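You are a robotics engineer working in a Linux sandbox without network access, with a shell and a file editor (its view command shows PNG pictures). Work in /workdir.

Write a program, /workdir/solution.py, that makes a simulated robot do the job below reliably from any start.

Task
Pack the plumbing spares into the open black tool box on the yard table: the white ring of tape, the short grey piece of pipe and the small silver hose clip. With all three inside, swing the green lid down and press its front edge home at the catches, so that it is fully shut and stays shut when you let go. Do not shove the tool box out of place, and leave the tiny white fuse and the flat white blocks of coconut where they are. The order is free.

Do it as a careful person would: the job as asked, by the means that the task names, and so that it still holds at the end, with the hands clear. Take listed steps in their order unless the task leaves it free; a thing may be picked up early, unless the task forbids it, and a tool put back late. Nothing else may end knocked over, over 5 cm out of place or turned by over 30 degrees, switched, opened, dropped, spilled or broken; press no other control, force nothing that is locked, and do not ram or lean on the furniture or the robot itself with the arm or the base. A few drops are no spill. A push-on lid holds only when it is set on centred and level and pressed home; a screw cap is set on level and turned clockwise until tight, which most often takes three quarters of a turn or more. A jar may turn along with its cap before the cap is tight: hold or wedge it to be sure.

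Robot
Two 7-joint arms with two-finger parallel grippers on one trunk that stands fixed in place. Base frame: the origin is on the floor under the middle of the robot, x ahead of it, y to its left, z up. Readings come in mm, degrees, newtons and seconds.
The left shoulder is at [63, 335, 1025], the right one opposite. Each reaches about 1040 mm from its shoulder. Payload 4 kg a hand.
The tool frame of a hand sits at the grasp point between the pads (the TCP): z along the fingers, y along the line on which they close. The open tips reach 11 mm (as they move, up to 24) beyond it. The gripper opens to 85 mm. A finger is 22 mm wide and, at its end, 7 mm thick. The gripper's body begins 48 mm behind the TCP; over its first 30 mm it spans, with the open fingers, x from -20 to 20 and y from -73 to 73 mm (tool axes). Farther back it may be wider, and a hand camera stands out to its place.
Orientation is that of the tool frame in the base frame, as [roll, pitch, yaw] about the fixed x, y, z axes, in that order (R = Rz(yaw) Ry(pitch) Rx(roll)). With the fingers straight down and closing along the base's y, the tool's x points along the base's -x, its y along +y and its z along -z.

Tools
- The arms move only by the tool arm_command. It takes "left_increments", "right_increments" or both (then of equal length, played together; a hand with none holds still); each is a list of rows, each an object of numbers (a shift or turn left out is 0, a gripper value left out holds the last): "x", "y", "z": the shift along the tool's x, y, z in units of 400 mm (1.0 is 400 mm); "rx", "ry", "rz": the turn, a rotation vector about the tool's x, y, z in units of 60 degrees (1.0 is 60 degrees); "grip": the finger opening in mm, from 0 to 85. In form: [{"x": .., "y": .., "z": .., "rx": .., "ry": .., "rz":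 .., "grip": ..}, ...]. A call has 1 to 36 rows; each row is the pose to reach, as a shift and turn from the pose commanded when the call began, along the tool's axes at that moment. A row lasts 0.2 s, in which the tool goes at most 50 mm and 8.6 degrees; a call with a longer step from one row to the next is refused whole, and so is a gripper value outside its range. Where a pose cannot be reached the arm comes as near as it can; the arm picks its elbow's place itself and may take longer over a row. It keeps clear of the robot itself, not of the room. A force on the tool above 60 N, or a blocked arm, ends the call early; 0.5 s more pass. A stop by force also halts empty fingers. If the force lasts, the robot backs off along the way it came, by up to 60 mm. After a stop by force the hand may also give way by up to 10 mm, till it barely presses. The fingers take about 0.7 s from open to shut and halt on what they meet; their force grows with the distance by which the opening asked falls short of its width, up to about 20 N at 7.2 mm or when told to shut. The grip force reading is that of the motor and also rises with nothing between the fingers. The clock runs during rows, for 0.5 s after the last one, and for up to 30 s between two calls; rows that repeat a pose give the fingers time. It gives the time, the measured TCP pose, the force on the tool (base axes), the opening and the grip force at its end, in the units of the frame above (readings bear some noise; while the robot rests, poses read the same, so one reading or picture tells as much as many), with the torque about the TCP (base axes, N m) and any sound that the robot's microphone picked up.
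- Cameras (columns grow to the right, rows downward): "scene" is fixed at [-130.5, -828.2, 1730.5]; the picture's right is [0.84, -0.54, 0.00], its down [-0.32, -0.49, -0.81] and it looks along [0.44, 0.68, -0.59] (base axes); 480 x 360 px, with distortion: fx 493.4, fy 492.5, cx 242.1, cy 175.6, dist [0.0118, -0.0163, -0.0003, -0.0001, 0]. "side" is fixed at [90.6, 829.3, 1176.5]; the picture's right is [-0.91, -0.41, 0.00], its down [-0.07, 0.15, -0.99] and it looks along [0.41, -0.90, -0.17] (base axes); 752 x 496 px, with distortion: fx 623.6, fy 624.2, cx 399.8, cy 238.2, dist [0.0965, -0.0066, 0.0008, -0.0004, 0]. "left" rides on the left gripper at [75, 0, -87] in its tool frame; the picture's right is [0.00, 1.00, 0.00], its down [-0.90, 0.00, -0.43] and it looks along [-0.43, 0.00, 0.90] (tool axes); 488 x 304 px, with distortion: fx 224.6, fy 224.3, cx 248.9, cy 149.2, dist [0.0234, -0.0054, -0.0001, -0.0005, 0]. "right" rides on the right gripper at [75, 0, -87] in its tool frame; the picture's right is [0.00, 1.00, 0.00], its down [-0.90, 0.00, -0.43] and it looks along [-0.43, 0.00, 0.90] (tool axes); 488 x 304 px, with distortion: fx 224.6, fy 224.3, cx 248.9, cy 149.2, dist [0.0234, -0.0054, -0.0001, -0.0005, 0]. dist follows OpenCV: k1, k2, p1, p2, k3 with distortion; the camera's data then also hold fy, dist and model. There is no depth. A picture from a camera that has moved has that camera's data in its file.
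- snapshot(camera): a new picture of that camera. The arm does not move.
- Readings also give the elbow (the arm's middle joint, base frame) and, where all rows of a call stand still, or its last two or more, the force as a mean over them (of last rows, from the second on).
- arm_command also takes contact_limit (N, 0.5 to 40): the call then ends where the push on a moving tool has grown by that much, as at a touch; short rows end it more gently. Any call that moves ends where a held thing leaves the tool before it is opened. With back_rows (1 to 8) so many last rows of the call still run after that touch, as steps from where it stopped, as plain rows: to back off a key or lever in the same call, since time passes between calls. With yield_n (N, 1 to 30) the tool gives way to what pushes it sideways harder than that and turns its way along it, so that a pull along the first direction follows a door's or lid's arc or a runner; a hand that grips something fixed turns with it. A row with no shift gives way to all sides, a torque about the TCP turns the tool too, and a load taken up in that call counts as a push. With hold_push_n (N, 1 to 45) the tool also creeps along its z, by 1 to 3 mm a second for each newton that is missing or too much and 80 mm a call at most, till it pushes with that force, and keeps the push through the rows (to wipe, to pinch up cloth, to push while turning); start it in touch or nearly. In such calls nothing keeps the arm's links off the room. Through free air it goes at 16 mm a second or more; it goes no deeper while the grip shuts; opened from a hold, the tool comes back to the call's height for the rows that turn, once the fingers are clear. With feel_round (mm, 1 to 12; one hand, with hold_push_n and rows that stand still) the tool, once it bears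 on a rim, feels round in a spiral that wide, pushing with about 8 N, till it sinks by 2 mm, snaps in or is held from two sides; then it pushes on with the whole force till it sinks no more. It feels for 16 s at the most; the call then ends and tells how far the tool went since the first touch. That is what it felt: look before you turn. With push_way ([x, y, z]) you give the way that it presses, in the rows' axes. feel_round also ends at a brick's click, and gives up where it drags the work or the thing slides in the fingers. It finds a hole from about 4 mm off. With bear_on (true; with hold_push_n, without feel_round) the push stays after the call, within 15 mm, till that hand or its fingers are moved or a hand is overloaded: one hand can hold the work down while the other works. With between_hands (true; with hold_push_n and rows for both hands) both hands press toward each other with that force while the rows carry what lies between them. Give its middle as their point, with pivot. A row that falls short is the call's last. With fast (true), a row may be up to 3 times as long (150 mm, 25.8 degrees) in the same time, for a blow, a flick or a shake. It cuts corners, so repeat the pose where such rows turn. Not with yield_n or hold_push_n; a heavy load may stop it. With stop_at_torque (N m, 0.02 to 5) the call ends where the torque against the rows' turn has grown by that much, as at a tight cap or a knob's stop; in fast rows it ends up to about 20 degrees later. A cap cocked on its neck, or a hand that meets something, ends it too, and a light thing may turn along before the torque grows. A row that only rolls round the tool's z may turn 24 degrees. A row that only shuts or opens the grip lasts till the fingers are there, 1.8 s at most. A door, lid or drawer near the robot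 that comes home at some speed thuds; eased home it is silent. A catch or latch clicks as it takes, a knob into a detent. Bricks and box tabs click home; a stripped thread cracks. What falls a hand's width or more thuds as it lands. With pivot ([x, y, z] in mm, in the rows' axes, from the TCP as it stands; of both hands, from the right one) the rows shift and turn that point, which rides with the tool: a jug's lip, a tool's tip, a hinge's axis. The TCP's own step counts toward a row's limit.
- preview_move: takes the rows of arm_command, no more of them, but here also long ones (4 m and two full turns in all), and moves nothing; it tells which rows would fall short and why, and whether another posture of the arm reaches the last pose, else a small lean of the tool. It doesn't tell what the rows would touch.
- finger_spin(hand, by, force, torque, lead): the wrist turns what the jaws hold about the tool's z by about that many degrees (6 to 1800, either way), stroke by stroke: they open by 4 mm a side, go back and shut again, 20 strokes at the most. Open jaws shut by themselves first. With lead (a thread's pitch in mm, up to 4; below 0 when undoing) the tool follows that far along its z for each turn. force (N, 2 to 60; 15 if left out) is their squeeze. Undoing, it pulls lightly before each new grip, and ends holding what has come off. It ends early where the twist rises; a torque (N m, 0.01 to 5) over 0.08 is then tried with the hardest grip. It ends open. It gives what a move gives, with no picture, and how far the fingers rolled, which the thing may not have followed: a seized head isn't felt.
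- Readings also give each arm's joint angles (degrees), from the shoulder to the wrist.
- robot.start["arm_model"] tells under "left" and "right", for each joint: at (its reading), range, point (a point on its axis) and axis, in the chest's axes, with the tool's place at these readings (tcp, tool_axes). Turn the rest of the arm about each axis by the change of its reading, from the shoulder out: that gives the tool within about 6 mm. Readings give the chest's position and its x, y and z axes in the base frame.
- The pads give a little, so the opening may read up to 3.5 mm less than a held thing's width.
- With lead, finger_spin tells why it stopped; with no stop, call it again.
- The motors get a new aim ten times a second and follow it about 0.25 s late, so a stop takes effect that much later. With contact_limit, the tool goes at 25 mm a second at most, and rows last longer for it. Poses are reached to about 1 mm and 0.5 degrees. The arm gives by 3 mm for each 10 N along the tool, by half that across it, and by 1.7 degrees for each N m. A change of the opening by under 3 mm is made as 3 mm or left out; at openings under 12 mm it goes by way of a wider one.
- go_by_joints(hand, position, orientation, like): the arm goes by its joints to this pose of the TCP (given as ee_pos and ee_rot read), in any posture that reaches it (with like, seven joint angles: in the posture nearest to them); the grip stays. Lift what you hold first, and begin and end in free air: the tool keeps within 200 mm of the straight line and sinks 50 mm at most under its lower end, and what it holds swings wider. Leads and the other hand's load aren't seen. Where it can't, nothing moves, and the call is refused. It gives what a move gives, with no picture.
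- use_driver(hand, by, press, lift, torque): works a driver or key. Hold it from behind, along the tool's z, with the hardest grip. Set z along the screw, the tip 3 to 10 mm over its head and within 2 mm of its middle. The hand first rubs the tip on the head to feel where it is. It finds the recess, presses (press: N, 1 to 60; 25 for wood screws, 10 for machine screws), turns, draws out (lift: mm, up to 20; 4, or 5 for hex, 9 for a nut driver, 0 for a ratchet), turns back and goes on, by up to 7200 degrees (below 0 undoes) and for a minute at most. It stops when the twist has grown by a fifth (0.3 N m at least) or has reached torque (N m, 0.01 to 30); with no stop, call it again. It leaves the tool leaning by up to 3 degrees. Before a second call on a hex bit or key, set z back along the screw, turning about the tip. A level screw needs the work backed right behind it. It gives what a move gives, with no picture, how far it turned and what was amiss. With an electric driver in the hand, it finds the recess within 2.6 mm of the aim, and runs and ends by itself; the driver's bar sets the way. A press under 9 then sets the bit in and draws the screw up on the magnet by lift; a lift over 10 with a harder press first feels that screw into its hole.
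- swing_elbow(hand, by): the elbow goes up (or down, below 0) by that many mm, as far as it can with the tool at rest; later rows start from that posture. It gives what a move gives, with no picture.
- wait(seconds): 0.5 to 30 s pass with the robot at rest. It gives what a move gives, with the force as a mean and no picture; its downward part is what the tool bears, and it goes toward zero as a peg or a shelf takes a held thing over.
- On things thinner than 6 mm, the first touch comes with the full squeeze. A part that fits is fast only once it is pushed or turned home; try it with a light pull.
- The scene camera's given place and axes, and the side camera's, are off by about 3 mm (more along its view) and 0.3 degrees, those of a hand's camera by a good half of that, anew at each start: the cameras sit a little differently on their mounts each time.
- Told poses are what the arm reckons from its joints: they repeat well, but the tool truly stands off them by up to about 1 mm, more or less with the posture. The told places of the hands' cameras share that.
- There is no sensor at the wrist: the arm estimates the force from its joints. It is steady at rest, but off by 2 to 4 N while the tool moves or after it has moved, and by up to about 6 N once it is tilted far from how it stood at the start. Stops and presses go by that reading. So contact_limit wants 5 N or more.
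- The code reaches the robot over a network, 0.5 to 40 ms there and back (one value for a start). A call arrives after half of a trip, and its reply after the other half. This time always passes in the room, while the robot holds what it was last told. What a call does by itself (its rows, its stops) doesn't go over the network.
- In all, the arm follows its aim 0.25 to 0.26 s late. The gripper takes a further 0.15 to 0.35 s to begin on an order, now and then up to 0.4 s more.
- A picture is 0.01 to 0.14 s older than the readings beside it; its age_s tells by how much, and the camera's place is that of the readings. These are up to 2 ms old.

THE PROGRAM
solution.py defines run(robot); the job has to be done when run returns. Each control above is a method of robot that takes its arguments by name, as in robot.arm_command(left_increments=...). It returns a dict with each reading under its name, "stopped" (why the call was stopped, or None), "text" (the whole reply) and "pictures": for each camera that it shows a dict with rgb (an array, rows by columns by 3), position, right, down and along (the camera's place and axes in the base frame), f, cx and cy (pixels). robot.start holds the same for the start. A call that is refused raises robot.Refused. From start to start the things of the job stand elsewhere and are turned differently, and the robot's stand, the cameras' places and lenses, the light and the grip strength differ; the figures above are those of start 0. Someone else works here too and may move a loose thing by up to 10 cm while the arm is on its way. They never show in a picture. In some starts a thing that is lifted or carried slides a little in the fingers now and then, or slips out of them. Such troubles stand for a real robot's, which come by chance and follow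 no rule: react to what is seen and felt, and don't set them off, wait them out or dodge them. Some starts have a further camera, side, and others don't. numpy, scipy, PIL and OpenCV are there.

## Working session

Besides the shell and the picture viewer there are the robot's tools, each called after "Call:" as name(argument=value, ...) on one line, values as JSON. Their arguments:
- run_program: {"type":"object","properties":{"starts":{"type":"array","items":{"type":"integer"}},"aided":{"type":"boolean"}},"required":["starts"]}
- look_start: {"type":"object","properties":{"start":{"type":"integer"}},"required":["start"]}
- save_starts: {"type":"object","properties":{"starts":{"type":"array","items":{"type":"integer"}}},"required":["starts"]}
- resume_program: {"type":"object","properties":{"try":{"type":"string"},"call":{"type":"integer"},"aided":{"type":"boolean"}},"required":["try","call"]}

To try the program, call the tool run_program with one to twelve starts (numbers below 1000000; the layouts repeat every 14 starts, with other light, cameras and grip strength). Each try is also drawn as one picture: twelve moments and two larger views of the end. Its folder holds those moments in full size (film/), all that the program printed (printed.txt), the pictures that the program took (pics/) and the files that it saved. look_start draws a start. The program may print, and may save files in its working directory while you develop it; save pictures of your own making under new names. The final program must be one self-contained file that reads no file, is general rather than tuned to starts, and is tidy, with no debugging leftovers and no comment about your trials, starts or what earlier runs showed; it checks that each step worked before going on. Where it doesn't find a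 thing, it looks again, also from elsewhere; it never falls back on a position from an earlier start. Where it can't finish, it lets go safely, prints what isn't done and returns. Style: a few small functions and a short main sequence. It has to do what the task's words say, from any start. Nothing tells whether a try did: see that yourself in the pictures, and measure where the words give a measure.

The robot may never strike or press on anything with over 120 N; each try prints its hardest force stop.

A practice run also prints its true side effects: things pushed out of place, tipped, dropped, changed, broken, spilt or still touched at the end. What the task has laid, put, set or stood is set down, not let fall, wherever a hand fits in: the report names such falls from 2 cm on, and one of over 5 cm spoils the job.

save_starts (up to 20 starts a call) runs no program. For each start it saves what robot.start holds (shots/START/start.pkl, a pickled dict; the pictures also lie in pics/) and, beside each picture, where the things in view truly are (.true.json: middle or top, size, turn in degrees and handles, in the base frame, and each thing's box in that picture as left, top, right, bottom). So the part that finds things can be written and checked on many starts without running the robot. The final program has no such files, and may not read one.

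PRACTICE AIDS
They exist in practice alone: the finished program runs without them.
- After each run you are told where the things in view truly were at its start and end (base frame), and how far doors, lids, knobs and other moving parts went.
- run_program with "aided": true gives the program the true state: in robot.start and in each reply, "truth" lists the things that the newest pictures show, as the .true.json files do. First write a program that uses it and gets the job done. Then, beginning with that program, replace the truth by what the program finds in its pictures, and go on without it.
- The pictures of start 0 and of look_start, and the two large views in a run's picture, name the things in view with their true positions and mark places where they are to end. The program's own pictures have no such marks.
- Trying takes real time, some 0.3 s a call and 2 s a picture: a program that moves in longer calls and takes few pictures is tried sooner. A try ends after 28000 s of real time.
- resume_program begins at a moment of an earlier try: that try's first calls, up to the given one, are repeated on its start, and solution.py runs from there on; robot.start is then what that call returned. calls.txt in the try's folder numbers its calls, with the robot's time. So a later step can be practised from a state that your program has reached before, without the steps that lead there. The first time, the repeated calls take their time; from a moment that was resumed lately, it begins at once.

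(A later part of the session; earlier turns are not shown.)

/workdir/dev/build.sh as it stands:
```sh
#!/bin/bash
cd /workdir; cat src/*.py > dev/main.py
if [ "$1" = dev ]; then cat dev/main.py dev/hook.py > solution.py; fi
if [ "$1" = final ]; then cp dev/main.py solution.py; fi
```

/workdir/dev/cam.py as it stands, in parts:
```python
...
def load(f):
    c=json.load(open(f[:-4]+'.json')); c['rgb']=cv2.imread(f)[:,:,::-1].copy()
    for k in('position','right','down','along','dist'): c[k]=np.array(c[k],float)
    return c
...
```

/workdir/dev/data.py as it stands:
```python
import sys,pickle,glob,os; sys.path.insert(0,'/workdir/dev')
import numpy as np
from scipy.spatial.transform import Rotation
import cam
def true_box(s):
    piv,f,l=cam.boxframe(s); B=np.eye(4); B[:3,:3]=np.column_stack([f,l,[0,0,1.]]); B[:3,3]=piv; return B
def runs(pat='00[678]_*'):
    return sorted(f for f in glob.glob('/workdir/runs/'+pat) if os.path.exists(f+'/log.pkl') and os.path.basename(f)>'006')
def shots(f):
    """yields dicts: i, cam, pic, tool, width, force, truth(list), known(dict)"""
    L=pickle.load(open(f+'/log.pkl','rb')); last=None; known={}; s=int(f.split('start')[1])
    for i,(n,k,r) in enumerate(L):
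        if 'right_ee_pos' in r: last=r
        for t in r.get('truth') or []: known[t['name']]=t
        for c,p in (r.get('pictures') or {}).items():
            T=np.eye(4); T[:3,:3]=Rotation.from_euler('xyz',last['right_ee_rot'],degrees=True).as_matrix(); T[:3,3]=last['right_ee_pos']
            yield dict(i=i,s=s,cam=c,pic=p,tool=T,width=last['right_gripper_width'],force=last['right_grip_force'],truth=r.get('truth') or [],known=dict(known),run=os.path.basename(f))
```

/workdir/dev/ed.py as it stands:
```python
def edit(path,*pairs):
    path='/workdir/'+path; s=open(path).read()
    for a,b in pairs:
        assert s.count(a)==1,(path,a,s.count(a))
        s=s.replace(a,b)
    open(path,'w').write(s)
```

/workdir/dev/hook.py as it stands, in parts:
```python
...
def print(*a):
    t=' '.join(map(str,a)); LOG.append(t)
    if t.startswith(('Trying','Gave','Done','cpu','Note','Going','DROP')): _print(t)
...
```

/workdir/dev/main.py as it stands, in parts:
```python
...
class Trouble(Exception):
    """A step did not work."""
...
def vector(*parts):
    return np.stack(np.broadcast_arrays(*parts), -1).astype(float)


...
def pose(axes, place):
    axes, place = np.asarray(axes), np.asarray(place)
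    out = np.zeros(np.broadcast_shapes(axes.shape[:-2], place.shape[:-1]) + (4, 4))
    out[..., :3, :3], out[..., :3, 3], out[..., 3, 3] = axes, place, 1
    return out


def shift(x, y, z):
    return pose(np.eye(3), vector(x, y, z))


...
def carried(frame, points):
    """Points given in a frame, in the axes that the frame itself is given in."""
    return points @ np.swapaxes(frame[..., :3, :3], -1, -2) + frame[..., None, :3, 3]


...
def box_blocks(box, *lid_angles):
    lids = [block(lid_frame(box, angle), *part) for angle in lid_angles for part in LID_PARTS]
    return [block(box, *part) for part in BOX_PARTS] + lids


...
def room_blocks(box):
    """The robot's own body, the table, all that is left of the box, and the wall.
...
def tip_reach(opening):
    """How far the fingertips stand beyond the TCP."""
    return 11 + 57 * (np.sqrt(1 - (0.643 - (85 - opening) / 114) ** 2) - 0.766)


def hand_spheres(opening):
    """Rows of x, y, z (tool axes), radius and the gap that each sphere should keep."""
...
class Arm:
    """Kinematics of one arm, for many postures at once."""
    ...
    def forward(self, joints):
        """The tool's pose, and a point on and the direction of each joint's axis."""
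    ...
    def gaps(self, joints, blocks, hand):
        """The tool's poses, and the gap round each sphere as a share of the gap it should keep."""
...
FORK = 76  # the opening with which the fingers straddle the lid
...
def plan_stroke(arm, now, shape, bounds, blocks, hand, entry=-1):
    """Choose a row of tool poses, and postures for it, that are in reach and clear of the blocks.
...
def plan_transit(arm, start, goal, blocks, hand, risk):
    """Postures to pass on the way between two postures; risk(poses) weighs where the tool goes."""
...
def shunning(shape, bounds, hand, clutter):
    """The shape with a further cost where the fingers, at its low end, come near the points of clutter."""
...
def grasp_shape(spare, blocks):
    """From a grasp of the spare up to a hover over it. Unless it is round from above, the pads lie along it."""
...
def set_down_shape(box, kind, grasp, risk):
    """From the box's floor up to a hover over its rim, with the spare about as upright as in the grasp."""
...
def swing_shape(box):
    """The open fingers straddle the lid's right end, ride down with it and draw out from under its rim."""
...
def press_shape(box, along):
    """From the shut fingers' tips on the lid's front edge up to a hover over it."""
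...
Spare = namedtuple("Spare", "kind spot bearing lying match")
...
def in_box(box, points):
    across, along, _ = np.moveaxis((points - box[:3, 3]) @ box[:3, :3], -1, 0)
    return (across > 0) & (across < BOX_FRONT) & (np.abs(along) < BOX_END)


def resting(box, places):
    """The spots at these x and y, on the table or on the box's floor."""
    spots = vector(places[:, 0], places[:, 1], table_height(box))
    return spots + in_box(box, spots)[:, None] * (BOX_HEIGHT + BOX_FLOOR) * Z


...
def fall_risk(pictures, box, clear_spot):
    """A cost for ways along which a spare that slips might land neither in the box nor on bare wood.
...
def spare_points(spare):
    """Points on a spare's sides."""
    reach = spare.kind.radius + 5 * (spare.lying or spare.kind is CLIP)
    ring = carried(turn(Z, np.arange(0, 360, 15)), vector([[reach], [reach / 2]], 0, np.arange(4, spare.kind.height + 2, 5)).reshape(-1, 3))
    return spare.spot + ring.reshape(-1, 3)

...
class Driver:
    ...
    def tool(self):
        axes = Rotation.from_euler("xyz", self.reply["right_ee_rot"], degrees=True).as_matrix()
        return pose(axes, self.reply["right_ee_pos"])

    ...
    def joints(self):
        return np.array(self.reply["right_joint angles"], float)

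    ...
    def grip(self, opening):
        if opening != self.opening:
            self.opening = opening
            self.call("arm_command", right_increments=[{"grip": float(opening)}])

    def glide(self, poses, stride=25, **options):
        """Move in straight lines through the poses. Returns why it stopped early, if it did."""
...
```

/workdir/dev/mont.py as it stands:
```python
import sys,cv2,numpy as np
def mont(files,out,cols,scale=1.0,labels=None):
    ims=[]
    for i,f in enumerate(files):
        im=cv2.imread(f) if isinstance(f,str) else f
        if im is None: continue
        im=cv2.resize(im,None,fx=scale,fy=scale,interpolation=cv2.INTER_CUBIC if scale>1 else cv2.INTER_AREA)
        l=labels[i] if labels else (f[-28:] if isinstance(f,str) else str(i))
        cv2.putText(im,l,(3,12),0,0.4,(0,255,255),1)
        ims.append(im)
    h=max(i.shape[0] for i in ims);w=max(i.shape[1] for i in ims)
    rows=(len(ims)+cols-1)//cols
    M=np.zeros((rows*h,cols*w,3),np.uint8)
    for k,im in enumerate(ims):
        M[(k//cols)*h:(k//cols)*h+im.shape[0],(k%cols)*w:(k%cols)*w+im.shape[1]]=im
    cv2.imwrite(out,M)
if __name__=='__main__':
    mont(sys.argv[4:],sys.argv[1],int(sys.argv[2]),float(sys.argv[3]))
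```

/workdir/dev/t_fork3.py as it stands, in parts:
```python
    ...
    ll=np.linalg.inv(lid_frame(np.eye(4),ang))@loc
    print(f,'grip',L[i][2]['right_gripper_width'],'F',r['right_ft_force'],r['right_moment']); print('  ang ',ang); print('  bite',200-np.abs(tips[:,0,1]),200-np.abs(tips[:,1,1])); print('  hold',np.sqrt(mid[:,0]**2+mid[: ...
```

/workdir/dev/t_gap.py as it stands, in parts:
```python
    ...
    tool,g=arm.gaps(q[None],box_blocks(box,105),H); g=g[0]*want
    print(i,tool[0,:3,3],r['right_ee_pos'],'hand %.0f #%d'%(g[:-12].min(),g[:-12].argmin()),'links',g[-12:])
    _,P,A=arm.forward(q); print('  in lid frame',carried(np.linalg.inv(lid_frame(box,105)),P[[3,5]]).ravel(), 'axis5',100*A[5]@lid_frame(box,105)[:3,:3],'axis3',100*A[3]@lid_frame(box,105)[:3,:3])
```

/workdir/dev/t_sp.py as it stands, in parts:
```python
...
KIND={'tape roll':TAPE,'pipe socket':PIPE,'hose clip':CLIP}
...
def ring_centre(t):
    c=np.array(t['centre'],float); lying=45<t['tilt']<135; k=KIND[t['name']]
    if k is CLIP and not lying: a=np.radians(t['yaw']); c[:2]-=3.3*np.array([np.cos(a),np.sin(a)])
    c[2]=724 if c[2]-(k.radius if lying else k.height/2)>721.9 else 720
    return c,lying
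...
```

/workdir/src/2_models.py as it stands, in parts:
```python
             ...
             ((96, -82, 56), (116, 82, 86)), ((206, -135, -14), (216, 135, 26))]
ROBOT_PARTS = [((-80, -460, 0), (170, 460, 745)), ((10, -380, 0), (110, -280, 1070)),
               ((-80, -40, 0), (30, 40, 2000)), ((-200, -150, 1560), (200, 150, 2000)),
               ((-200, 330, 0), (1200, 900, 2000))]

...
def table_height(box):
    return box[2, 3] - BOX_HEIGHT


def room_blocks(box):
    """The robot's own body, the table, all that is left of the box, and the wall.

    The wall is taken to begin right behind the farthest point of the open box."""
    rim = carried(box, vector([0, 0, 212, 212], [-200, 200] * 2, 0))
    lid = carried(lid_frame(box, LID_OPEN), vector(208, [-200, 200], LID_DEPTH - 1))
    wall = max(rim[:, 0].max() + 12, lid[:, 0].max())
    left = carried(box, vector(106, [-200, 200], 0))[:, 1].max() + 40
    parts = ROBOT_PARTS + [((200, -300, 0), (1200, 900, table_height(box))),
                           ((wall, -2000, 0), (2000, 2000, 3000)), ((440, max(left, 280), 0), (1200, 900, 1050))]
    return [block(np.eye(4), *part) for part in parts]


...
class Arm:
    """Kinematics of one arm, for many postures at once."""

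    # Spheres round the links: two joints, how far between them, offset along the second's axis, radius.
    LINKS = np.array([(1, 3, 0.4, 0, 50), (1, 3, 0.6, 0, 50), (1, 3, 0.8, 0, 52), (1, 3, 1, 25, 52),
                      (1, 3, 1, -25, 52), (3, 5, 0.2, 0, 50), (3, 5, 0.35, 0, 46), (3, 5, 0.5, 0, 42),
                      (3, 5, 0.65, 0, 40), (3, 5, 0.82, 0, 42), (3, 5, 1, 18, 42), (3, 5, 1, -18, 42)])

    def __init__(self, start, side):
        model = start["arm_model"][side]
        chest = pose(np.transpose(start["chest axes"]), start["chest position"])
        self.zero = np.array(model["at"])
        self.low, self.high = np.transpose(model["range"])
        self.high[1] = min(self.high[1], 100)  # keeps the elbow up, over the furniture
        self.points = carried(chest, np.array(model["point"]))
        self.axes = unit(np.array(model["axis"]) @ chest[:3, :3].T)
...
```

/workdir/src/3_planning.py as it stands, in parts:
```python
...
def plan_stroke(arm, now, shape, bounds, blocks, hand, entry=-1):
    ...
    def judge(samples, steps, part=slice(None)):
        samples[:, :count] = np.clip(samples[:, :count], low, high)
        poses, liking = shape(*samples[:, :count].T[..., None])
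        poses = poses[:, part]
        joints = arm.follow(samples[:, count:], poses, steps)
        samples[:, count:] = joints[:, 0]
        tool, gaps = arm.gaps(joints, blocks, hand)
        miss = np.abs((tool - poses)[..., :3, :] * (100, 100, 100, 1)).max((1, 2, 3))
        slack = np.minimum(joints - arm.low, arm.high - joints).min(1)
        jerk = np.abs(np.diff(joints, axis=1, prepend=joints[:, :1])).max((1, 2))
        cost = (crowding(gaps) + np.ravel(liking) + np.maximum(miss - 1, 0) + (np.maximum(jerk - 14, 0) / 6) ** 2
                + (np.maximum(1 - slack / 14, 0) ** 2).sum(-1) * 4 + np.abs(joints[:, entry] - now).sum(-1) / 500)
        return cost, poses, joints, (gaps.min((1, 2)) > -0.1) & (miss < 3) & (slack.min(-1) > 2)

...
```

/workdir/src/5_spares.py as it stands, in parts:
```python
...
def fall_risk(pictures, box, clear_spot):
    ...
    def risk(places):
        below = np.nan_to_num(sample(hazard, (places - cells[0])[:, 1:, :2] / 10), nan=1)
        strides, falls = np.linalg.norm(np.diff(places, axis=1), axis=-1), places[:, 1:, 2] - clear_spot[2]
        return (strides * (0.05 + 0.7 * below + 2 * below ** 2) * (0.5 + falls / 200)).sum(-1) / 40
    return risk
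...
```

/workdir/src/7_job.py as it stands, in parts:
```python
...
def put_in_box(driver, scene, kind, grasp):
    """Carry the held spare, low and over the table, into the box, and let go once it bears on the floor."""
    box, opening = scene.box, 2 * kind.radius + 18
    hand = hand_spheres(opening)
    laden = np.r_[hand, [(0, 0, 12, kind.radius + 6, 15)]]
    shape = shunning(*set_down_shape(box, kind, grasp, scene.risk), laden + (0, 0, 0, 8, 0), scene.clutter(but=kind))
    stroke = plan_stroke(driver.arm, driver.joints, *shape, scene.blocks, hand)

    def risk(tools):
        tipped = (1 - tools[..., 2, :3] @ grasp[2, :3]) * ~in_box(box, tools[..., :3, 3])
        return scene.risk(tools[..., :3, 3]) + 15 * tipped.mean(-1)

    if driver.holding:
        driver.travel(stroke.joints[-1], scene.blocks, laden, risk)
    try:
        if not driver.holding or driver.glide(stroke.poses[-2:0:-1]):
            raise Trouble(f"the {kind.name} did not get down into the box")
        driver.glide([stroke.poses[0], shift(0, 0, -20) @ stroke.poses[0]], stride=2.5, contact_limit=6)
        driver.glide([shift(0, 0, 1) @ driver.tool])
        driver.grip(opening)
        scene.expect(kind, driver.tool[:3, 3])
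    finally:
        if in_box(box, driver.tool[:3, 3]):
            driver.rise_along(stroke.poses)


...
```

```bash
cd /workdir/dev && python - <<'E'
from ed import edit
edit('src/2_models.py',("""                      (1, 3, 1, -25, 52), (3, 5, 0.2, 0, 50), (3, 5, 0.35, 0, 46), (3, 5, 0.5, 0, 42),
                      (3, 5, 0.65, 0, 40), (3, 5, 0.82, 0, 42), (3, 5, 1, 18, 42), (3, 5, 1, -18, 42)])
""","""                      (1, 3, 1, -25, 52), (3, 5, 1, 18, 45), (3, 5, 1, -18, 45)]
                     + [(3, 5, share, 0, 48) for share in np.linspace(0.1, 0.9, 9)])
"""),
("""               ((-200, 330, 0), (1200, 900, 2000))]""","""               ((-200, 330, 0), (1200, 900, 2000)), ((-2000, -2000, 0), (2000, -420, 850))]"""),
("""    \"\"\"The robot's own body, the table, all that is left of the box, and the wall.
""","""    \"\"\"What is kept clear of: the robot, all below the table's top, all that is left of the box, and the wall.
"""),
("((200, -300, 0), (1200, 900, table_height(box)))","((-2000, -2000, 0), (2000, 2000, table_height(box)))"),
("ROBOT_PARTS = [","NO_GO = ["),("parts = ROBOT_PARTS + [","parts = NO_GO + ["),
("""(110, -280, 1070)),
               ((-80, -40, 0), (30, 40, 2000)), ((-200, -150, 1560), (200, 150, 2000)),
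               ((-200, 330""","""(110, -280, 1070)),
         ((-80, -40, 0), (30, 40, 2000)), ((-200, -150, 1560), (200, 150, 2000)),
         ((-200, 330"""),
("""                           ((wall, -2000""","""                     ((wall, -2000"""))
edit('src/5_spares.py',("places[:, 1:, 2] - clear_spot[2]\n","np.abs(places[:, 1:, 2] - clear_spot[2])\n"))
edit('src/3_planning.py',("now).sum(-1) / 500)","now).sum(-1) / 350)"))
edit('src/7_job.py',("""        driver.glide([stroke.poses[0], shift(0, 0, -20) @ stroke.poses[0]], stride=2.5, contact_limit=6)
""","""        stopped = driver.glide([stroke.poses[0], shift(0, 0, -20) @ stroke.poses[0]], stride=2.5, contact_limit=6)
        if "blocked" in str(stopped):
            raise Trouble(f"the arm was blocked before the {kind.name} was down")
"""))
E
bash build.sh none; cat t_route.py
```

```text
from t_sp import *
import pickle
ims=[];lab=[]; seen=set()
for f in runs('01[23]*')+runs('015_start42'):
    s=int(f.split('start')[1])%14
    if s in seen: continue
    seen.add(s)
    L=pickle.load(open(f+'/log.pkl','rb')); start=L[0][2]; arm=Arm(start,'right')
    S=[x for x in shots(f) if x['cam'] in('left','right')]; box=true_box(s)
    near=carried(box,vector([0,206],0,0))[:,0].min(); cs=vector(near-140,carried(box,vector([106],0,0))[0,1],720)
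    risk=fall_risk([x['pic'] for x in S[:4]],box,cs)
    hz=[c.cell_contents for c in risk.__closure__ if getattr(c.cell_contents,'shape',0)==(100,100)][0]
    im=cv2.resize(cv2.cvtColor(np.uint8(230-hz*200),cv2.COLOR_GRAY2BGR),None,fx=4,fy=4)
    P=lambda p:np.int32((p[...,:2]+(0,500))/2.5)
    cv2.polylines(im,[P(carried(box,vector([0,206,206,0],[-200,-200,200,200],0)))],True,(0,0,255))
    cv2.polylines(im,[P(carried(lid_frame(box,105),vector([0,206,206,0],[-200,-200,200,200],[0,55,55,0])))],True,(0,155,0))
    blocks=room_blocks(box)+box_blocks(box,105); now=np.array(start['right_joint angles']); out=[]
    for name,kind in KIND.items():
        t=S[3]['known'][name]; c,ly=ring_centre(t); sp=Spare(kind,c,t['yaw'],False,1); op=2*kind.radius+18; hand=hand_spheres(op)
        g=plan_stroke(arm,now,*grasp_shape(sp,box_blocks(box,105)),blocks,hand)
        d=plan_stroke(arm,g.joints[-1],*set_down_shape(box,kind,g.poses[0],risk),blocks,hand)
        laden=np.r_[hand,[(0,0,12,kind.radius+6,15)]]
        t0=time.process_time(); nodes=np.r_[g.joints[-1:],plan_transit(arm,g.joints[-1],d.joints[-1],blocks,laden,lambda T:risk(T[...,:3,3])+15*((1-T[...,2,:3]@g.poses[0][2,:3])*~in_box(box,T[...,:3,3])).mean(-1))]
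        T=arm.forward(np.concatenate([np.linspace(a,b,10) for a,b in zip(nodes,nodes[1:])]))[0]; tr=T[:,:3,3]; tip=np.degrees(np.arccos(np.minimum(T[:,2,:3]@g.poses[0][2,:3],1)))
        tr=np.r_[g.poses[:,:3,3],tr,d.poses[::-1,:3,3]]; now=d.joints[-1]
        for a,b in zip(tr,tr[1:]):
            h=np.clip((a[2]-720)/400,0,1); cv2.line(im,tuple(map(int,P(a))),tuple(map(int,P(b))),(int(255*(1-h)),0,int(255*h)),2)
        out.append('tip %.0f>%.0f %.1fs %.1f/%.1f/%.0f'%(tip[~in_box(box,T[:,:3,3])].mean(),tip[-1],time.process_time()-t0,risk(tr[None])[0],d.cost,tr[:,2].max()-720))
    print(s,out,flush=True); ims.append(im[80:340,60:360].copy()); lab.append(str(s))
mont(ims,'/workdir/view/a.png',5,1,lab)
```

```bash
cd /workdir/dev && cat > t_all.py <<'E'
from t_sp import *
import pickle
# offline chain of all plans for a layout: least link gaps, costs, times
np.set_printoptions(precision=0,suppress=True)
F={}
for f in runs('01[23]*')+runs('015_start42'): F.setdefault(int(f.split('start')[1])%14,f)
for s in map(int,sys.argv[1:]):
    f=F[s]; L=pickle.load(open(f+'/log.pkl','rb')); start=L[0][2]; arm=Arm(start,'right')
    S=[x for x in shots(f) if x['cam'] in('left','right')]; box=true_box(s)
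    near=carried(box,vector([0,206],0,0))[:,0].min(); cs=vector(near-140,carried(box,vector([106],0,0))[0,1],720)
    risk=fall_risk([x['pic'] for x in S[:4]],box,cs)
    blocks=room_blocks(box)+box_blocks(box,105); now=np.array(start['right_joint angles']); out=[]; clutter=np.zeros((0,3)); NL=len(Arm.LINKS)
    def lg(j,B,H): return arm.gaps(j,B,H)[1][...,-NL:].min()*22
    def way(a,nodes):
        nodes=np.r_[a[None],nodes]; return np.concatenate([np.linspace(a,b,10) for a,b in zip(nodes,nodes[1:])])
    for name,kind in KIND.items():
      try:
        t0=time.process_time()
        t=S[3]['known'][name]; c,ly=ring_centre(t); sp=Spare(kind,c,t['yaw'],False,1); op=2*kind.radius+18; hand=hand_spheres(op)
        g=plan_stroke(arm,now,*grasp_shape(sp,box_blocks(box,105)),blocks,hand)
        laden=np.r_[hand,[(0,0,12,kind.radius+6,15)]]
        d=plan_stroke(arm,g.joints[-1],*shunning(*set_down_shape(box,kind,g.poses[0],risk),laden+(0,0,0,8,0),clutter),blocks,hand)
        clutter=np.r_[clutter,spare_points(Spare(kind,resting(box,d.poses[0][None,:3,3])[0],0,False,1))]
        W=way(g.joints[-1],plan_transit(arm,g.joints[-1],d.joints[-1],blocks,laden,lambda T:risk(T[...,:3,3])+15*((1-T[...,2,:3]@g.poses[0][2,:3])*~in_box(box,T[...,:3,3])).mean(-1)))
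        T=arm.forward(W)[0]; now=d.joints[-1]
        out.append('%s c%.1f/%.1f gap %.0f/%.0f/%.0f tilt %.0f dq %.0f %.0fs'%(name[0],g.cost,d.cost,lg(g.joints,blocks,hand),lg(W,blocks,hand),lg(d.joints,blocks,hand),np.degrees(np.arccos(-d.poses[0][2,2])),np.abs(W[-1]-W[0]).max(),time.process_time()-t0))
      except Trouble as e: out.append(name+' FAIL '+str(e))
    try:
        B=room_blocks(box)+box_blocks(box); H=hand_spheres(FORK); w=plan_stroke(arm,now,*swing_shape(box),B,H,0); out.append('swing %.1f gap %.0f'%(w.cost,lg(w.joints,B,H))); now=w.joints[-1]
        B=room_blocks(box)+box_blocks(box,0); H=hand_spheres(0)
        for a in (112,-112): p=plan_stroke(arm,now,*press_shape(box,a),B,H); out.append('%.1f'%p.cost)
    except Trouble as e: out.append('lid FAIL')
    print(s,' | '.join(out),flush=True)
E
export OMP_NUM_THREADS=1; (timeout 570 python t_all.py 8 0 2 4 6 10 12 8 > /tmp/a.txt & timeout 570 python t_all.py 4 1 3 5 7 9 11 13 8 > /tmp/b.txt; wait); cat /tmp/a.txt /tmp/b.txt
```

```text
8 t c0.5/4.9 gap 53/51/11 tilt 36 dq 110 12s | p c2.1/7.8 gap 20/42/7 tilt 39 dq 117 13s | h c1.0/10.5 gap 49/49/5 tilt 47 dq 77 13s | swing 4.6 gap 13 | 2.0 | 1.4
0 t c0.4/2.3 gap 44/47/21 tilt 8 dq 70 7s | p c2.9/2.6 gap 37/46/19 tilt 13 dq 44 11s | h c2.7/2.3 gap 38/42/21 tilt 26 dq 166 8s | swing 0.9 gap 39 | 1.2 | 0.8
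2 t c0.4/2.2 gap 37/40/20 tilt 10 dq 63 7s | p c5.5/2.1 gap 27/27/20 tilt 30 dq 143 15s | h c6.7/2.4 gap 40/40/19 tilt 13 dq 48 13s | swing 1.3 gap 38 | 1.5 | 0.9Traceback (most recent call last):
  File "/workdir/dev/t_all.py", line 8, in <module>
    f=F[s]; L=pickle.load(open(f+'/log.pkl','rb')); start=L[0][2]; arm=Arm(start,'right')
      ~^^^
KeyError: 4
Traceback (most recent call last):
  File "/workdir/dev/t_all.py", line 8, in <module>
    f=F[s]; L=pickle.load(open(f+'/log.pkl','rb')); start=L[0][2]; arm=Arm(start,'right')
      ~^^^
KeyError: 4
```

```bash
cd /workdir/dev && sed -i "s/runs('01\[23\]\*')+runs('015_start42')/runs('01[123]*')/" t_all.py; export OMP_NUM_THREADS=1; (timeout 570 python t_all.py 4 6 10 12 8 8 > /tmp/a.txt & timeout 570 python t_all.py 4 1 3 5 7 9 11 13 > /tmp/b.txt; wait); cat /tmp/a.txt /tmp/b.txt
```

```text
4 t c0.3/4.3 gap 38/45/14 tilt 36 dq 90 12s | p c2.1/5.9 gap 30/45/9 tilt 36 dq 56 13s | h c1.4/6.2 gap 25/51/10 tilt 46 dq 62 14s | swing 4.4 gap 17 | 1.6 | 1.1
6 t c0.3/1.2 gap 36/38/38 tilt 7 dq 52 2s | p c0.6/1.7 gap 35/37/39 tilt 13 dq 66 3s | h c1.2/1.2 gap 37/37/47 tilt 13 dq 59 3s | swing 1.1 gap 50 | 0.7 | 0.9
10 t c0.5/1.4 gap 35/36/37 tilt 20 dq 31 3s | p c0.6/2.4 gap 37/37/39 tilt 21 dq 80 4s | h c1.1/2.8 gap 39/40/45 tilt 20 dq 64 5s | swing 1.3 gap 52 | 0.7 | 1.6
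12 t c0.3/1.7 gap 37/37/38 tilt 8 dq 51 2s | p c0.7/1.1 gap 38/38/37 tilt 16 dq 44 2s | h c0.9/1.3 gap 34/35/34 tilt 19 dq 62 3s | swing 1.6 gap 46 | 0.6 | 1.0
8 t c0.6/5.2 gap 52/51/12 tilt 37 dq 80 10s | p c1.9/8.9 gap 20/44/5 tilt 44 dq 106 13s | h c1.1/9.4 gap 43/43/6 tilt 47 dq 89 12s | swing 4.4 gap 17 | 2.0 | 1.4
8 t c0.5/4.9 gap 55/51/12 tilt 35 dq 107 11s | p c2.1/8.0 gap 20/45/6 tilt 40 dq 98 13s | h c1.1/8.4 gap 47/47/8 tilt 46 dq 87 9s | swing 4.3 gap 13 | 2.0 | 1.4
4 t c0.3/4.3 gap 38/45/14 tilt 36 dq 90 12s | p c2.1/5.9 gap 30/45/9 tilt 36 dq 56 13s | h c1.4/6.2 gap 25/51/10 tilt 46 dq 62 13s | swing 4.4 gap 17 | 1.6 | 1.1
1 t c0.4/1.5 gap 47/40/40 tilt 7 dq 68 3s | p c2.6/0.8 gap 41/47/43 tilt 21 dq 35 4s | h c0.8/1.7 gap 42/45/43 tilt 11 dq 111 3s | swing 1.7 gap 45 | 0.6 | 0.7
3 t c1.2/1.8 gap 17/46/16 tilt 20 dq 54 5s | p c0.7/2.3 gap 37/43/20 tilt 17 dq 61 5s | h c6.5/1.7 gap 19/19/18 tilt 37 dq 160 17s | swing 0.7 gap 36 | 2.2 | 0.9
5 t c0.4/2.5 gap 29/38/24 tilt 6 dq 86 5s | p c4.1/1.2 gap 35/47/21 tilt 21 dq 63 7s | h c4.2/1.4 gap 39/38/22 tilt 13 dq 68 8s | swing 1.1 gap 38 | 1.1 | 0.6
7 t c0.3/2.5 gap 37/42/20 tilt 12 dq 40 6s | p c5.8/2.7 gap 35/41/19 tilt 24 dq 84 16s | h c1.5/2.5 gap 17/51/19 tilt 20 dq 252 5s | swing 1.1 gap 48 | 2.0 | 1.0
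9 t c0.4/3.0 gap 41/40/21 tilt 17 dq 81 5s | p c0.8/2.4 gap 39/46/21 tilt 27 dq 62 5s | h c1.2/3.0 gap 36/41/22 tilt 30 dq 48 5s | swing 0.6 gap 51 | 3.8 | 1.2
11 t c0.6/1.1 gap 43/43/40 tilt 12 dq 45 1s | p c0.6/1.5 gap 40/40/38 tilt 9 dq 46 2s | h c1.2/1.4 gap 47/47/52 tilt 12 dq 66 2s | swing 0.4 gap 36 | 0.8 | 1.1
13 t c0.3/1.8 gap 41/37/37 tilt 14 dq 70 3s | p c0.7/1.5 gap 36/36/36 tilt 9 dq 65 2s | h c1.1/1.3 gap 35/34/37 tilt 11 dq 16 2s | swing 1.7 gap 46 | 0.8 | 1.5
```

```bash
cd /workdir/dev && bash build.sh dev
```

```text
(no output)
```

Call:
run_program(starts=[64,78,74,59,63,72,61,65], aided=true)

```text
start 64: the program ran to its end; ended at 388 s after 172 calls; force stops 0; side effects: none; picture: runs/022_start64/film.png
truly, at the start (base frame, mm): tape roll middle [408.0, -61.0, 726.0], turned 47.0 degrees; tool box middle [794.0, 5.0, 781.0], turned 100.0 degrees; pipe socket middle [594.0, -130.0, 735.0], turned 152.0 degrees; hose clip middle [412.0, -164.0, 724.0], turned 92.0 degrees; tool box lid middle [622.0, -25.0, 937.0], turned to 105.0 degrees (shut 0.0, open 105.0)
truly, at the end (base frame, mm): tape roll middle [812.0, -53.0, 730.0], turned -27.0 degrees; tool box middle [794.0, 2.0, 781.0], turned 99.0 degrees; pipe socket middle [863.0, -102.0, 739.0], turned -96.0 degrees; hose clip middle [799.0, 14.0, 728.0], turned 89.0 degrees; tool box lid middle [795.0, 2.0, 887.0], turned to -0.0 degrees (shut 0.0, open 105.0); grating roller middle [655.0, 400.0, 905.0], turned to 0.0 degrees (shut 0.0, open 360.0); coconut piece middle [561.0, 150.0, 728.0], turned -173.0 degrees; coconut piece middle [561.0, 80.0, 728.0], turned -164.0 degrees; coconut bowl middle [638.0, 400.0, 768.0], turned 180.0 degrees
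truly, parts that move: tool box lid turns from 0 (shut) to 105 (open) degrees: 105 at the start, -0 to 105 on the way, -0 at the end; grating roller turns from 0 (shut) to 360 (open) degrees: 0 at the start, 0 to 0 on the way, 0 at the end
Trying again: the pipe is no longer under the fingers.
Done: all three spares are in the box, and its lid is latched.
cpu 107 s, robot 388 s

start 78: the program ran to its end; ended at 389 s after 171 calls; force stops 0; side effects: none; picture: runs/022_start78/film.png
truly, at the start (base frame, mm): tape roll middle [408.0, -61.0, 726.0], turned 47.0 degrees; tool box middle [794.0, 5.0, 781.0], turned 100.0 degrees; pipe socket middle [594.0, -130.0, 735.0], turned 152.0 degrees; hose clip middle [412.0, -164.0, 724.0], turned 92.0 degrees; tool box lid middle [622.0, -25.0, 937.0], turned to 105.0 degrees (shut 0.0, open 105.0)
truly, at the end (base frame, mm): tape roll middle [806.0, -63.0, 730.0], turned -67.0 degrees; tool box middle [794.0, -1.0, 781.0], turned 99.0 degrees; pipe socket middle [850.0, -61.0, 737.0], turned -35.0 degrees; hose clip middle [794.0, -3.0, 728.0], turned 117.0 degrees; tool box lid middle [795.0, -1.0, 887.0], turned to -0.0 degrees (shut 0.0, open 105.0); grating roller middle [655.0, 400.0, 905.0], turned to 0.0 degrees (shut 0.0, open 360.0); coconut piece middle [561.0, 150.0, 728.0], turned -173.0 degrees; coconut piece middle [561.0, 80.0, 728.0], turned -164.0 degrees; coconut bowl middle [638.0, 400.0, 768.0], turned 180.0 degrees
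truly, parts that move: tool box lid turns from 0 (shut) to 105 (open) degrees: 105 at the start, -0 to 105 on the way, -0 at the end; grating roller turns from 0 (shut) to 360 (open) degrees: 0 at the start, 0 to 0 on the way, 0 at the end
Trying again: the arm was stopped on its way: stopped (right hand): the held thing left the tool; the commanded pose is now the measured one.
Done: all three spares are in the box, and its lid is latched.
cpu 111 s, robot 389 s

start 74: the program ran to its end; ended at 372 s after 162 calls; force stops 0; side effects: none; picture: runs/022_start74/film.png
truly, at the start (base frame, mm): tape roll middle [351.0, 28.0, 726.0], turned -178.0 degrees; tool box middle [679.0, 131.0, 781.0], turned 113.0 degrees; pipe socket middle [448.0, 96.0, 735.0], turned -19.0 degrees; hose clip middle [463.0, 5.0, 724.0], turned 18.0 degrees; tool box lid middle [519.0, 62.0, 937.0], turned to 105.0 degrees (shut 0.0, open 105.0); coconut piece middle [438.0, 250.0, 728.0], turned -173.0 degrees; coconut piece middle [438.0, 180.0, 728.0], turned -164.0 degrees; coconut piece middle [358.0, 250.0, 728.0], turned -167.0 degrees; coconut piece middle [358.0, 180.0, 728.0], turned 167.0 degrees
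truly, at the end (base frame, mm): tape roll middle [719.0, 56.0, 730.0], turned 46.0 degrees; tool box middle [683.0, 121.0, 781.0], turned 112.0 degrees; pipe socket middle [750.0, 97.0, 737.0], turned 161.0 degrees; hose clip middle [691.0, 118.0, 728.0], turned -41.0 degrees; tool box lid middle [684.0, 121.0, 887.0], turned to -0.0 degrees (shut 0.0, open 105.0); coconut bowl middle [588.0, 500.0, 768.0], turned 180.0 degrees; coconut piece middle [438.0, 250.0, 728.0], turned -173.0 degrees; coconut piece middle [438.0, 180.0, 728.0], turned -164.0 degrees
truly, parts that move: tool box lid turns from 0 (shut) to 105 (open) degrees: 105 at the start, -0 to 105 on the way, -0 at the end
Trying again: the arm was stopped on its way: stopped (right hand): the held thing left the tool; the commanded pose is now the measured one.
Done: all three spares are in the box, and its lid is latched.
cpu 107 s, robot 372 s

start 59: the program ran to its end; ended at 310 s after 144 calls; force stops 0; side effects: none; picture: runs/022_start59/film.png
truly, at the start (base frame, mm): tape roll middle [504.0, -54.0, 726.0], turned -162.0 degrees; tool box middle [746.0, 71.0, 781.0], turned 83.0 degrees; pipe socket middle [448.0, 34.0, 735.0], turned 4.0 degrees; hose clip middle [560.0, 72.0, 724.0], turned 129.0 degrees; tool box lid middle [573.0, 91.0, 937.0], turned to 105.0 degrees (shut 0.0, open 105.0); coconut piece middle [400.0, 146.0, 728.0], turned 167.0 degrees; grating roller middle [605.0, 400.0, 905.0], turned to 0.0 degrees (shut 0.0, open 360.0); coconut piece middle [400.0, 216.0, 728.0], turned -167.0 degrees
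truly, at the end (base frame, mm): tape roll middle [735.0, -30.0, 730.0], turned 149.0 degrees; tool box middle [746.0, 70.0, 781.0], turned 83.0 degrees; pipe socket middle [797.0, -25.0, 739.0], turned 19.0 degrees; hose clip middle [749.0, 50.0, 728.0], turned -107.0 degrees; tool box lid middle [747.0, 70.0, 887.0], turned to -0.0 degrees (shut 0.0, open 105.0); coconut bowl middle [588.0, 400.0, 768.0], turned 180.0 degrees
truly, parts that move: tool box lid turns from 0 (shut) to 105 (open) degrees: 105 at the start, -0 to 105 on the way, -0 at the end; grating roller turns from 0 (shut) to 360 (open) degrees: 0 at the start, 0 to 0 on the way, 0 at the end; grater switch turns from 0 (shut) to 50 (open) degrees: -0 at the start, -0 to -0 on the way, -0 at the end
Done: all three spares are in the box, and its lid is latched.
cpu 63 s, robot 310 s

start 63: the program ran to its end; ended at 323 s after 152 calls; force stops 0; side effects: none; picture: runs/022_start63/film.png
truly, at the start (base frame, mm): tape roll middle [337.0, 88.0, 726.0], turned 85.0 degrees; tool box middle [689.0, 130.0, 781.0], turned 94.0 degrees; pipe socket middle [515.0, 137.0, 735.0], turned 99.0 degrees; hose clip middle [477.0, -95.0, 724.0], turned -165.0 degrees; tool box lid middle [515.0, 119.0, 937.0], turned to 105.0 degrees (shut 0.0, open 105.0); coconut piece middle [400.0, 272.0, 728.0], turned -167.0 degrees; coconut piece middle [400.0, 202.0, 728.0], turned 167.0 degrees
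truly, at the end (base frame, mm): tape roll middle [689.0, 26.0, 730.0], turned 24.0 degrees; tool box middle [689.0, 129.0, 781.0], turned 93.0 degrees; pipe socket middle [686.0, 121.0, 739.0], turned -173.0 degrees; hose clip middle [744.0, 37.0, 728.0], turned -156.0 degrees; tool box lid middle [690.0, 129.0, 887.0], turned to -0.0 degrees (shut 0.0, open 105.0); grating roller middle [605.0, 450.0, 905.0], turned to 0.0 degrees (shut 0.0, open 360.0); coconut bowl middle [588.0, 450.0, 768.0], turned -180.0 degrees; coconut piece middle [480.0, 202.0, 728.0], turned -164.0 degrees; coconut piece middle [480.0, 272.0, 728.0], turned -173.0 degrees
truly, parts that move: tool box lid turns from 0 (shut) to 105 (open) degrees: 105 at the start, -0 to 105 on the way, -0 at the end; grater switch turns from 0 (shut) to 50 (open) degrees: -0 at the start, -0 to -0 on the way, -0 at the end; grating roller turns from 0 (shut) to 360 (open) degrees: 0 at the start, 0 to 0 on the way, 0 at the end
Done: all three spares are in the box, and its lid is latched.
cpu 65 s, robot 323 s

start 72: the program ran to its end; ended at 316 s after 142 calls; force stops 0; side effects: none; picture: runs/022_start72/film.png
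truly, at the start (base frame, mm): tape roll middle [352.0, -26.0, 726.0], turned -103.0 degrees; tool box middle [658.0, 102.0, 781.0], turned 92.0 degrees; pipe socket middle [487.0, -21.0, 735.0], turned -169.0 degrees; hose clip middle [477.0, 83.0, 724.0], turned 69.0 degrees; tool box lid middle [484.0, 96.0, 937.0], turned to 105.0 degrees (shut 0.0, open 105.0); grating roller middle [555.0, 500.0, 905.0], turned to 0.0 degrees (shut 0.0, open 360.0); coconut piece middle [430.0, 209.0, 728.0], turned -164.0 degrees; coconut piece middle [350.0, 209.0, 728.0], turned 167.0 degrees; coconut piece middle [430.0, 279.0, 728.0], turned -173.0 degrees; coconut piece middle [350.0, 279.0, 728.0], turned -167.0 degrees
truly, at the end (base frame, mm): tape roll middle [684.0, 48.0, 730.0], turned -125.0 degrees; tool box middle [658.0, 100.0, 781.0], turned 92.0 degrees; pipe socket middle [660.0, 106.0, 739.0], turned -86.0 degrees; hose clip middle [714.0, -8.0, 728.0], turned 91.0 degrees; tool box lid middle [659.0, 100.0, 887.0], turned to -0.0 degrees (shut 0.0, open 105.0); grating roller middle [555.0, 500.0, 905.0], turned to 0.0 degrees (shut 0.0, open 360.0); coconut piece middle [430.0, 209.0, 728.0], turned -164.0 degrees; coconut piece middle [430.0, 279.0, 728.0], turned -173.0 degrees; coconut bowl middle [538.0, 500.0, 768.0], turned 180.0 degrees
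truly, parts that move: tool box lid turns from 0 (shut) to 105 (open) degrees: 105 at the start, -0 to 105 on the way, -0 at the end; grating roller turns from 0 (shut) to 360 (open) degrees: 0 at the start, 0 to 0 on the way, 0 at the end
Done: all three spares are in the box, and its lid is latched.
cpu 68 s, robot 316 s

start 61: the program ran to its end; ended at 313 s after 158 calls; force stops 0; side effects: none; picture: runs/022_start61/film.png
truly, at the start (base frame, mm): tape roll middle [299.0, -130.0, 726.0], turned -167.0 degrees; tool box middle [647.0, 17.0, 781.0], turned 74.0 degrees; pipe socket middle [427.0, -67.0, 735.0], turned 177.0 degrees; hose clip middle [426.0, 3.0, 724.0], turned 91.0 degrees; tool box lid middle [479.0, 65.0, 937.0], turned to 105.0 degrees (shut 0.0, open 105.0)
truly, at the end (base frame, mm): tape roll middle [676.0, 32.0, 730.0], turned 120.0 degrees; tool box middle [647.0, 15.0, 781.0], turned 74.0 degrees; pipe socket middle [691.0, -37.0, 739.0], turned -170.0 degrees; hose clip middle [630.0, -35.0, 728.0], turned 13.0 degrees; tool box lid middle [648.0, 15.0, 887.0], turned to -0.0 degrees (shut 0.0, open 105.0)
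truly, parts that move: tool box lid turns from 0 (shut) to 105 (open) degrees: 105 at the start, -0 to 105 on the way, -0 at the end
Trying again: the hose clip did not get down into the box.
Done: all three spares are in the box, and its lid is latched.
cpu 66 s, robot 313 s

start 65: the program ran to its end; ended at 332 s after 168 calls; force stops 0; side effects: none; picture: runs/022_start65/film.png
truly, at the start (base frame, mm): tape roll middle [338.0, -59.0, 726.0], turned -151.0 degrees; tool box middle [757.0, 178.0, 781.0], turned 80.0 degrees; pipe socket middle [333.0, 21.0, 735.0], turned 111.0 degrees; hose clip middle [335.0, 99.0, 724.0], turned -21.0 degrees; tool box lid middle [586.0, 209.0, 937.0], turned to 105.0 degrees (shut 0.0, open 105.0); grating roller middle [605.0, 500.0, 905.0], turned to 0.0 degrees (shut 0.0, open 360.0); coconut piece middle [431.0, 250.0, 728.0], turned -167.0 degrees; cartridge fuse middle [401.0, 350.0, 725.0], turned 180.0 degrees
truly, at the end (base frame, mm): tape roll middle [740.0, 90.0, 730.0], turned 141.0 degrees; tool box middle [757.0, 177.0, 781.0], turned 79.0 degrees; pipe socket middle [776.0, 146.0, 739.0], turned -2.0 degrees; hose clip middle [798.0, 90.0, 728.0], turned -157.0 degrees; tool box lid middle [758.0, 177.0, 887.0], turned to -0.0 degrees (shut 0.0, open 105.0); grating roller middle [605.0, 500.0, 905.0], turned to 0.0 degrees (shut 0.0, open 360.0); coconut piece middle [511.0, 250.0, 728.0], turned -173.0 degrees; coconut bowl middle [588.0, 500.0, 768.0], turned 180.0 degrees; coconut piece middle [511.0, 180.0, 728.0], turned -164.0 degrees
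truly, parts that move: tool box lid turns from 0 (shut) to 105 (open) degrees: 105 at the start, -0 to 105 on the way, -0 at the end; grating roller turns from 0 (shut) to 360 (open) degrees: 0 at the start, 0 to 0 on the way, 0 at the end; grater switch turns from 0 (shut) to 50 (open) degrees: -0 at the start, -0 to -0 on the way, -0 at the end
Done: all three spares are in the box, and its lid is latched.
cpu 79 s, robot 332 s
```

```bash
cd /workdir/dev && cat > t_drag.py <<'E'
from t_sp import *
import pickle
np.set_printoptions(precision=1)
for f in sum((runs(p) for p in sys.argv[1:]),[]):
    L=pickle.load(open(f+'/log.pkl','rb')); s=int(f.split('start')[1]); box=true_box(s%14)
    I=[i for i,(n,k,r) in enumerate(L) if n=='arm_command' and k.get('contact_limit')==8 and not r['stopped']]
    if not I: continue
    i=I[-1]+1
    while len(L[i][1]['right_increments'])==36: i+=1
    a,b=L[i][2],L[i+1][2]; tb=lambda r,n:[t for t in r['truth'] if t['name']==n][0]
    P=lambda r:np.linalg.inv(box)@pose(Rotation.from_euler('xyz',r['right_ee_rot'],degrees=True).as_matrix(),r['right_ee_pos'])
    tips=lambda T:carried(T,vector([-11,11]*2,np.repeat([-45,45],2),tip_reach(76)))
    ta,tb_=tips(P(a)),tips(P(b)); k=np.argsort(ta[:,2])[:2]
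    print(f[-11:],'L%2d'%(s%14),'drag %4.1f'%np.linalg.norm(np.subtract(tb(b,'tool box')['centre'],tb(a,'tool box')['centre'])),'dF',np.subtract(a['right_ft_force'],b['right_ft_force']),'tip z',ta[k,2],tb_[k,2],'y',np.abs(ta[k,1]),'x',ta[k,0].round(),'fwd',100*P(a)[:3,2],'lid',tb(a,'tool box lid')['now'])
E
OMP_NUM_THREADS=1 python t_drag.py '02[012]*'
```

```text
020_start54 L12 drag  0.0 dF [ 4.8  0.  -3.6] tip z [0.9 2. ] [1.6 2.7] y [192.5 191. ] x [162. 184.] fwd [ -5.2 -94.4 -32.7] lid 3.8
020_start55 L13 drag  1.0 dF [ 1.  -2.6 -0.6] tip z [1.8 3. ] [1.3 2.5] y [190.9 190.5] x [166. 188.] fwd [ -0.  -96.9 -24.8] lid 3.9
020_start56 L 0 drag  2.0 dF [-1.1 -1.   0.3] tip z [2. 3.] [1.3 2.4] y [188.8 194.5] x [170. 191.] fwd [ 26.2  92.1 -28.7] lid 4.1
020_start58 L 2 drag  0.0 dF [-2.4 -2.9 -3.4] tip z [1.9 3. ] [2.1 3.3] y [186.4 192.4] x [171. 192.] fwd [ 27.7  91.3 -30. ] lid 4.3
020_start62 L 6 drag  1.0 dF [ 4.2 -2.9  4.2] tip z [1.1 2.1] [0.6 1.8] y [185.9 184.6] x [173. 195.] fwd [ -4.2 -94.8 -31.5] lid 4.2
020_start66 L10 drag  1.4 dF [ 0.9 -5.7  3. ] tip z [2.2 3.3] [0.8 1.9] y [185.9 185.7] x [163. 185.] fwd [  0.5 -97.2 -23.3] lid 4.5
020_start67 L11 drag  2.2 dF [ 1.  -2.   3.7] tip z [1.2 2.3] [0.3 1.6] y [184.9 185. ] x [170. 192.] fwd [  1.5 -96.3 -27. ] lid 4.2
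020_start71 L 1 drag  1.0 dF [ 1.8 -2.2  1.3] tip z [1.8 2.6] [0.7 1.9] y [192.5 189. ] x [166. 187.] fwd [-14.1 -94.6 -29.2] lid 4.0
021_start60 L 4 drag  7.6 dF [-0.5 -0.6  3.3] tip z [2.8 3.8] [-0.8  0.2] y [187.9 200.2] x [150. 168.] fwd [ 55.7  81.4 -16.3] lid 4.9
021_start64 L 8 drag  3.2 dF [ 0.3 -2.7  5.3] tip z [3.6 4.4] [-1.2 -0.2] y [187.2 200.2] x [157. 175.] fwd [ 59.   79.1 -16.1] lid 4.8
021_start80 L10 drag  1.0 dF [ 3.8 -4.1 -1.2] tip z [3.2 4.2] [1.  2.2] y [187.  186.1] x [168. 190.] fwd [ -2.7 -96.9 -24.7] lid 4.2
021_start82 L12 drag  1.0 dF [ 1.5 -2.7 -0.8] tip z [1.9 3. ] [1.1 2.2] y [186.5 185.9] x [170. 192.] fwd [ -1.1 -96.1 -27.5] lid 4.2
021_start83 L13 drag  0.0 dF [-1.2 -3.  -2.2] tip z [1.1 2.1] [1.7 2.8] y [190.3 188.5] x [170. 192.] fwd [ -6.  -94.6 -31.9] lid 4.1
021_start85 L 1 drag  1.0 dF [ 2.4 -2.3 -1.4] tip z [2.6 3.7] [0.7 1.8] y [192.4 190.2] x [164. 186.] fwd [ -8.7 -97.9 -18.5] lid 3.7
022_start59 L 3 drag  0.0 dF [-2.2  0.8  0.4] tip z [1.9 3.1] [0.6 1.7] y [188.3 188.4] x [169. 191.] fwd [  1.7  96.6 -25.7] lid 3.9
022_start61 L 5 drag  1.0 dF [-2.  -3.2  0.5] tip z [1.8 2.9] [0.3 1.5] y [185.6 185.2] x [167. 189.] fwd [ -0.   95.4 -29.9] lid 4.4
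022_start63 L 7 drag  1.0 dF [-0.6 -1.3 -0.3] tip z [0.9 1.9] [-1.   0.1] y [188.4 195.2] x [172. 193.] fwd [ 31.   92.1 -23.7] lid 3.9
022_start64 L 8 drag  2.0 dF [ 1.1 -0.2  0.5] tip z [3.2 4.1] [-0.9  0. ] y [188.5 201.3] x [154. 172.] fwd [ 58.1  79.4 -18. ] lid 4.8
022_start65 L 9 drag  0.0 dF [-6.  -2.6 -1.2] tip z [2.2 3.2] [1.1 2.3] y [191.4 191.5] x [167. 189.] fwd [  1.9  95.4 -29.9] lid 3.8
022_start72 L 2 drag  1.0 dF [-1.9 -0.6 -0.1] tip z [2.2 3.3] [0.8 1.9] y [187.3 193.5] x [172. 193.] fwd [ 28.3  92.1 -26.9] lid 4.2
022_start74 L 4 drag  9.8 dF [-1.8 -0.6  2.6] tip z [2.6 3.4] [-0.4  0.5] y [187.2 199. ] x [146. 165.] fwd [ 53.7  82.8 -16.1] lid 5.0
022_start78 L 8 drag  5.1 dF [0.7 0.1 0.9] tip z [2.9 3.9] [-0.3  0.6] y [186.7 199.3] x [151. 169.] fwd [ 57.2  80.5 -16. ] lid 5.0
```

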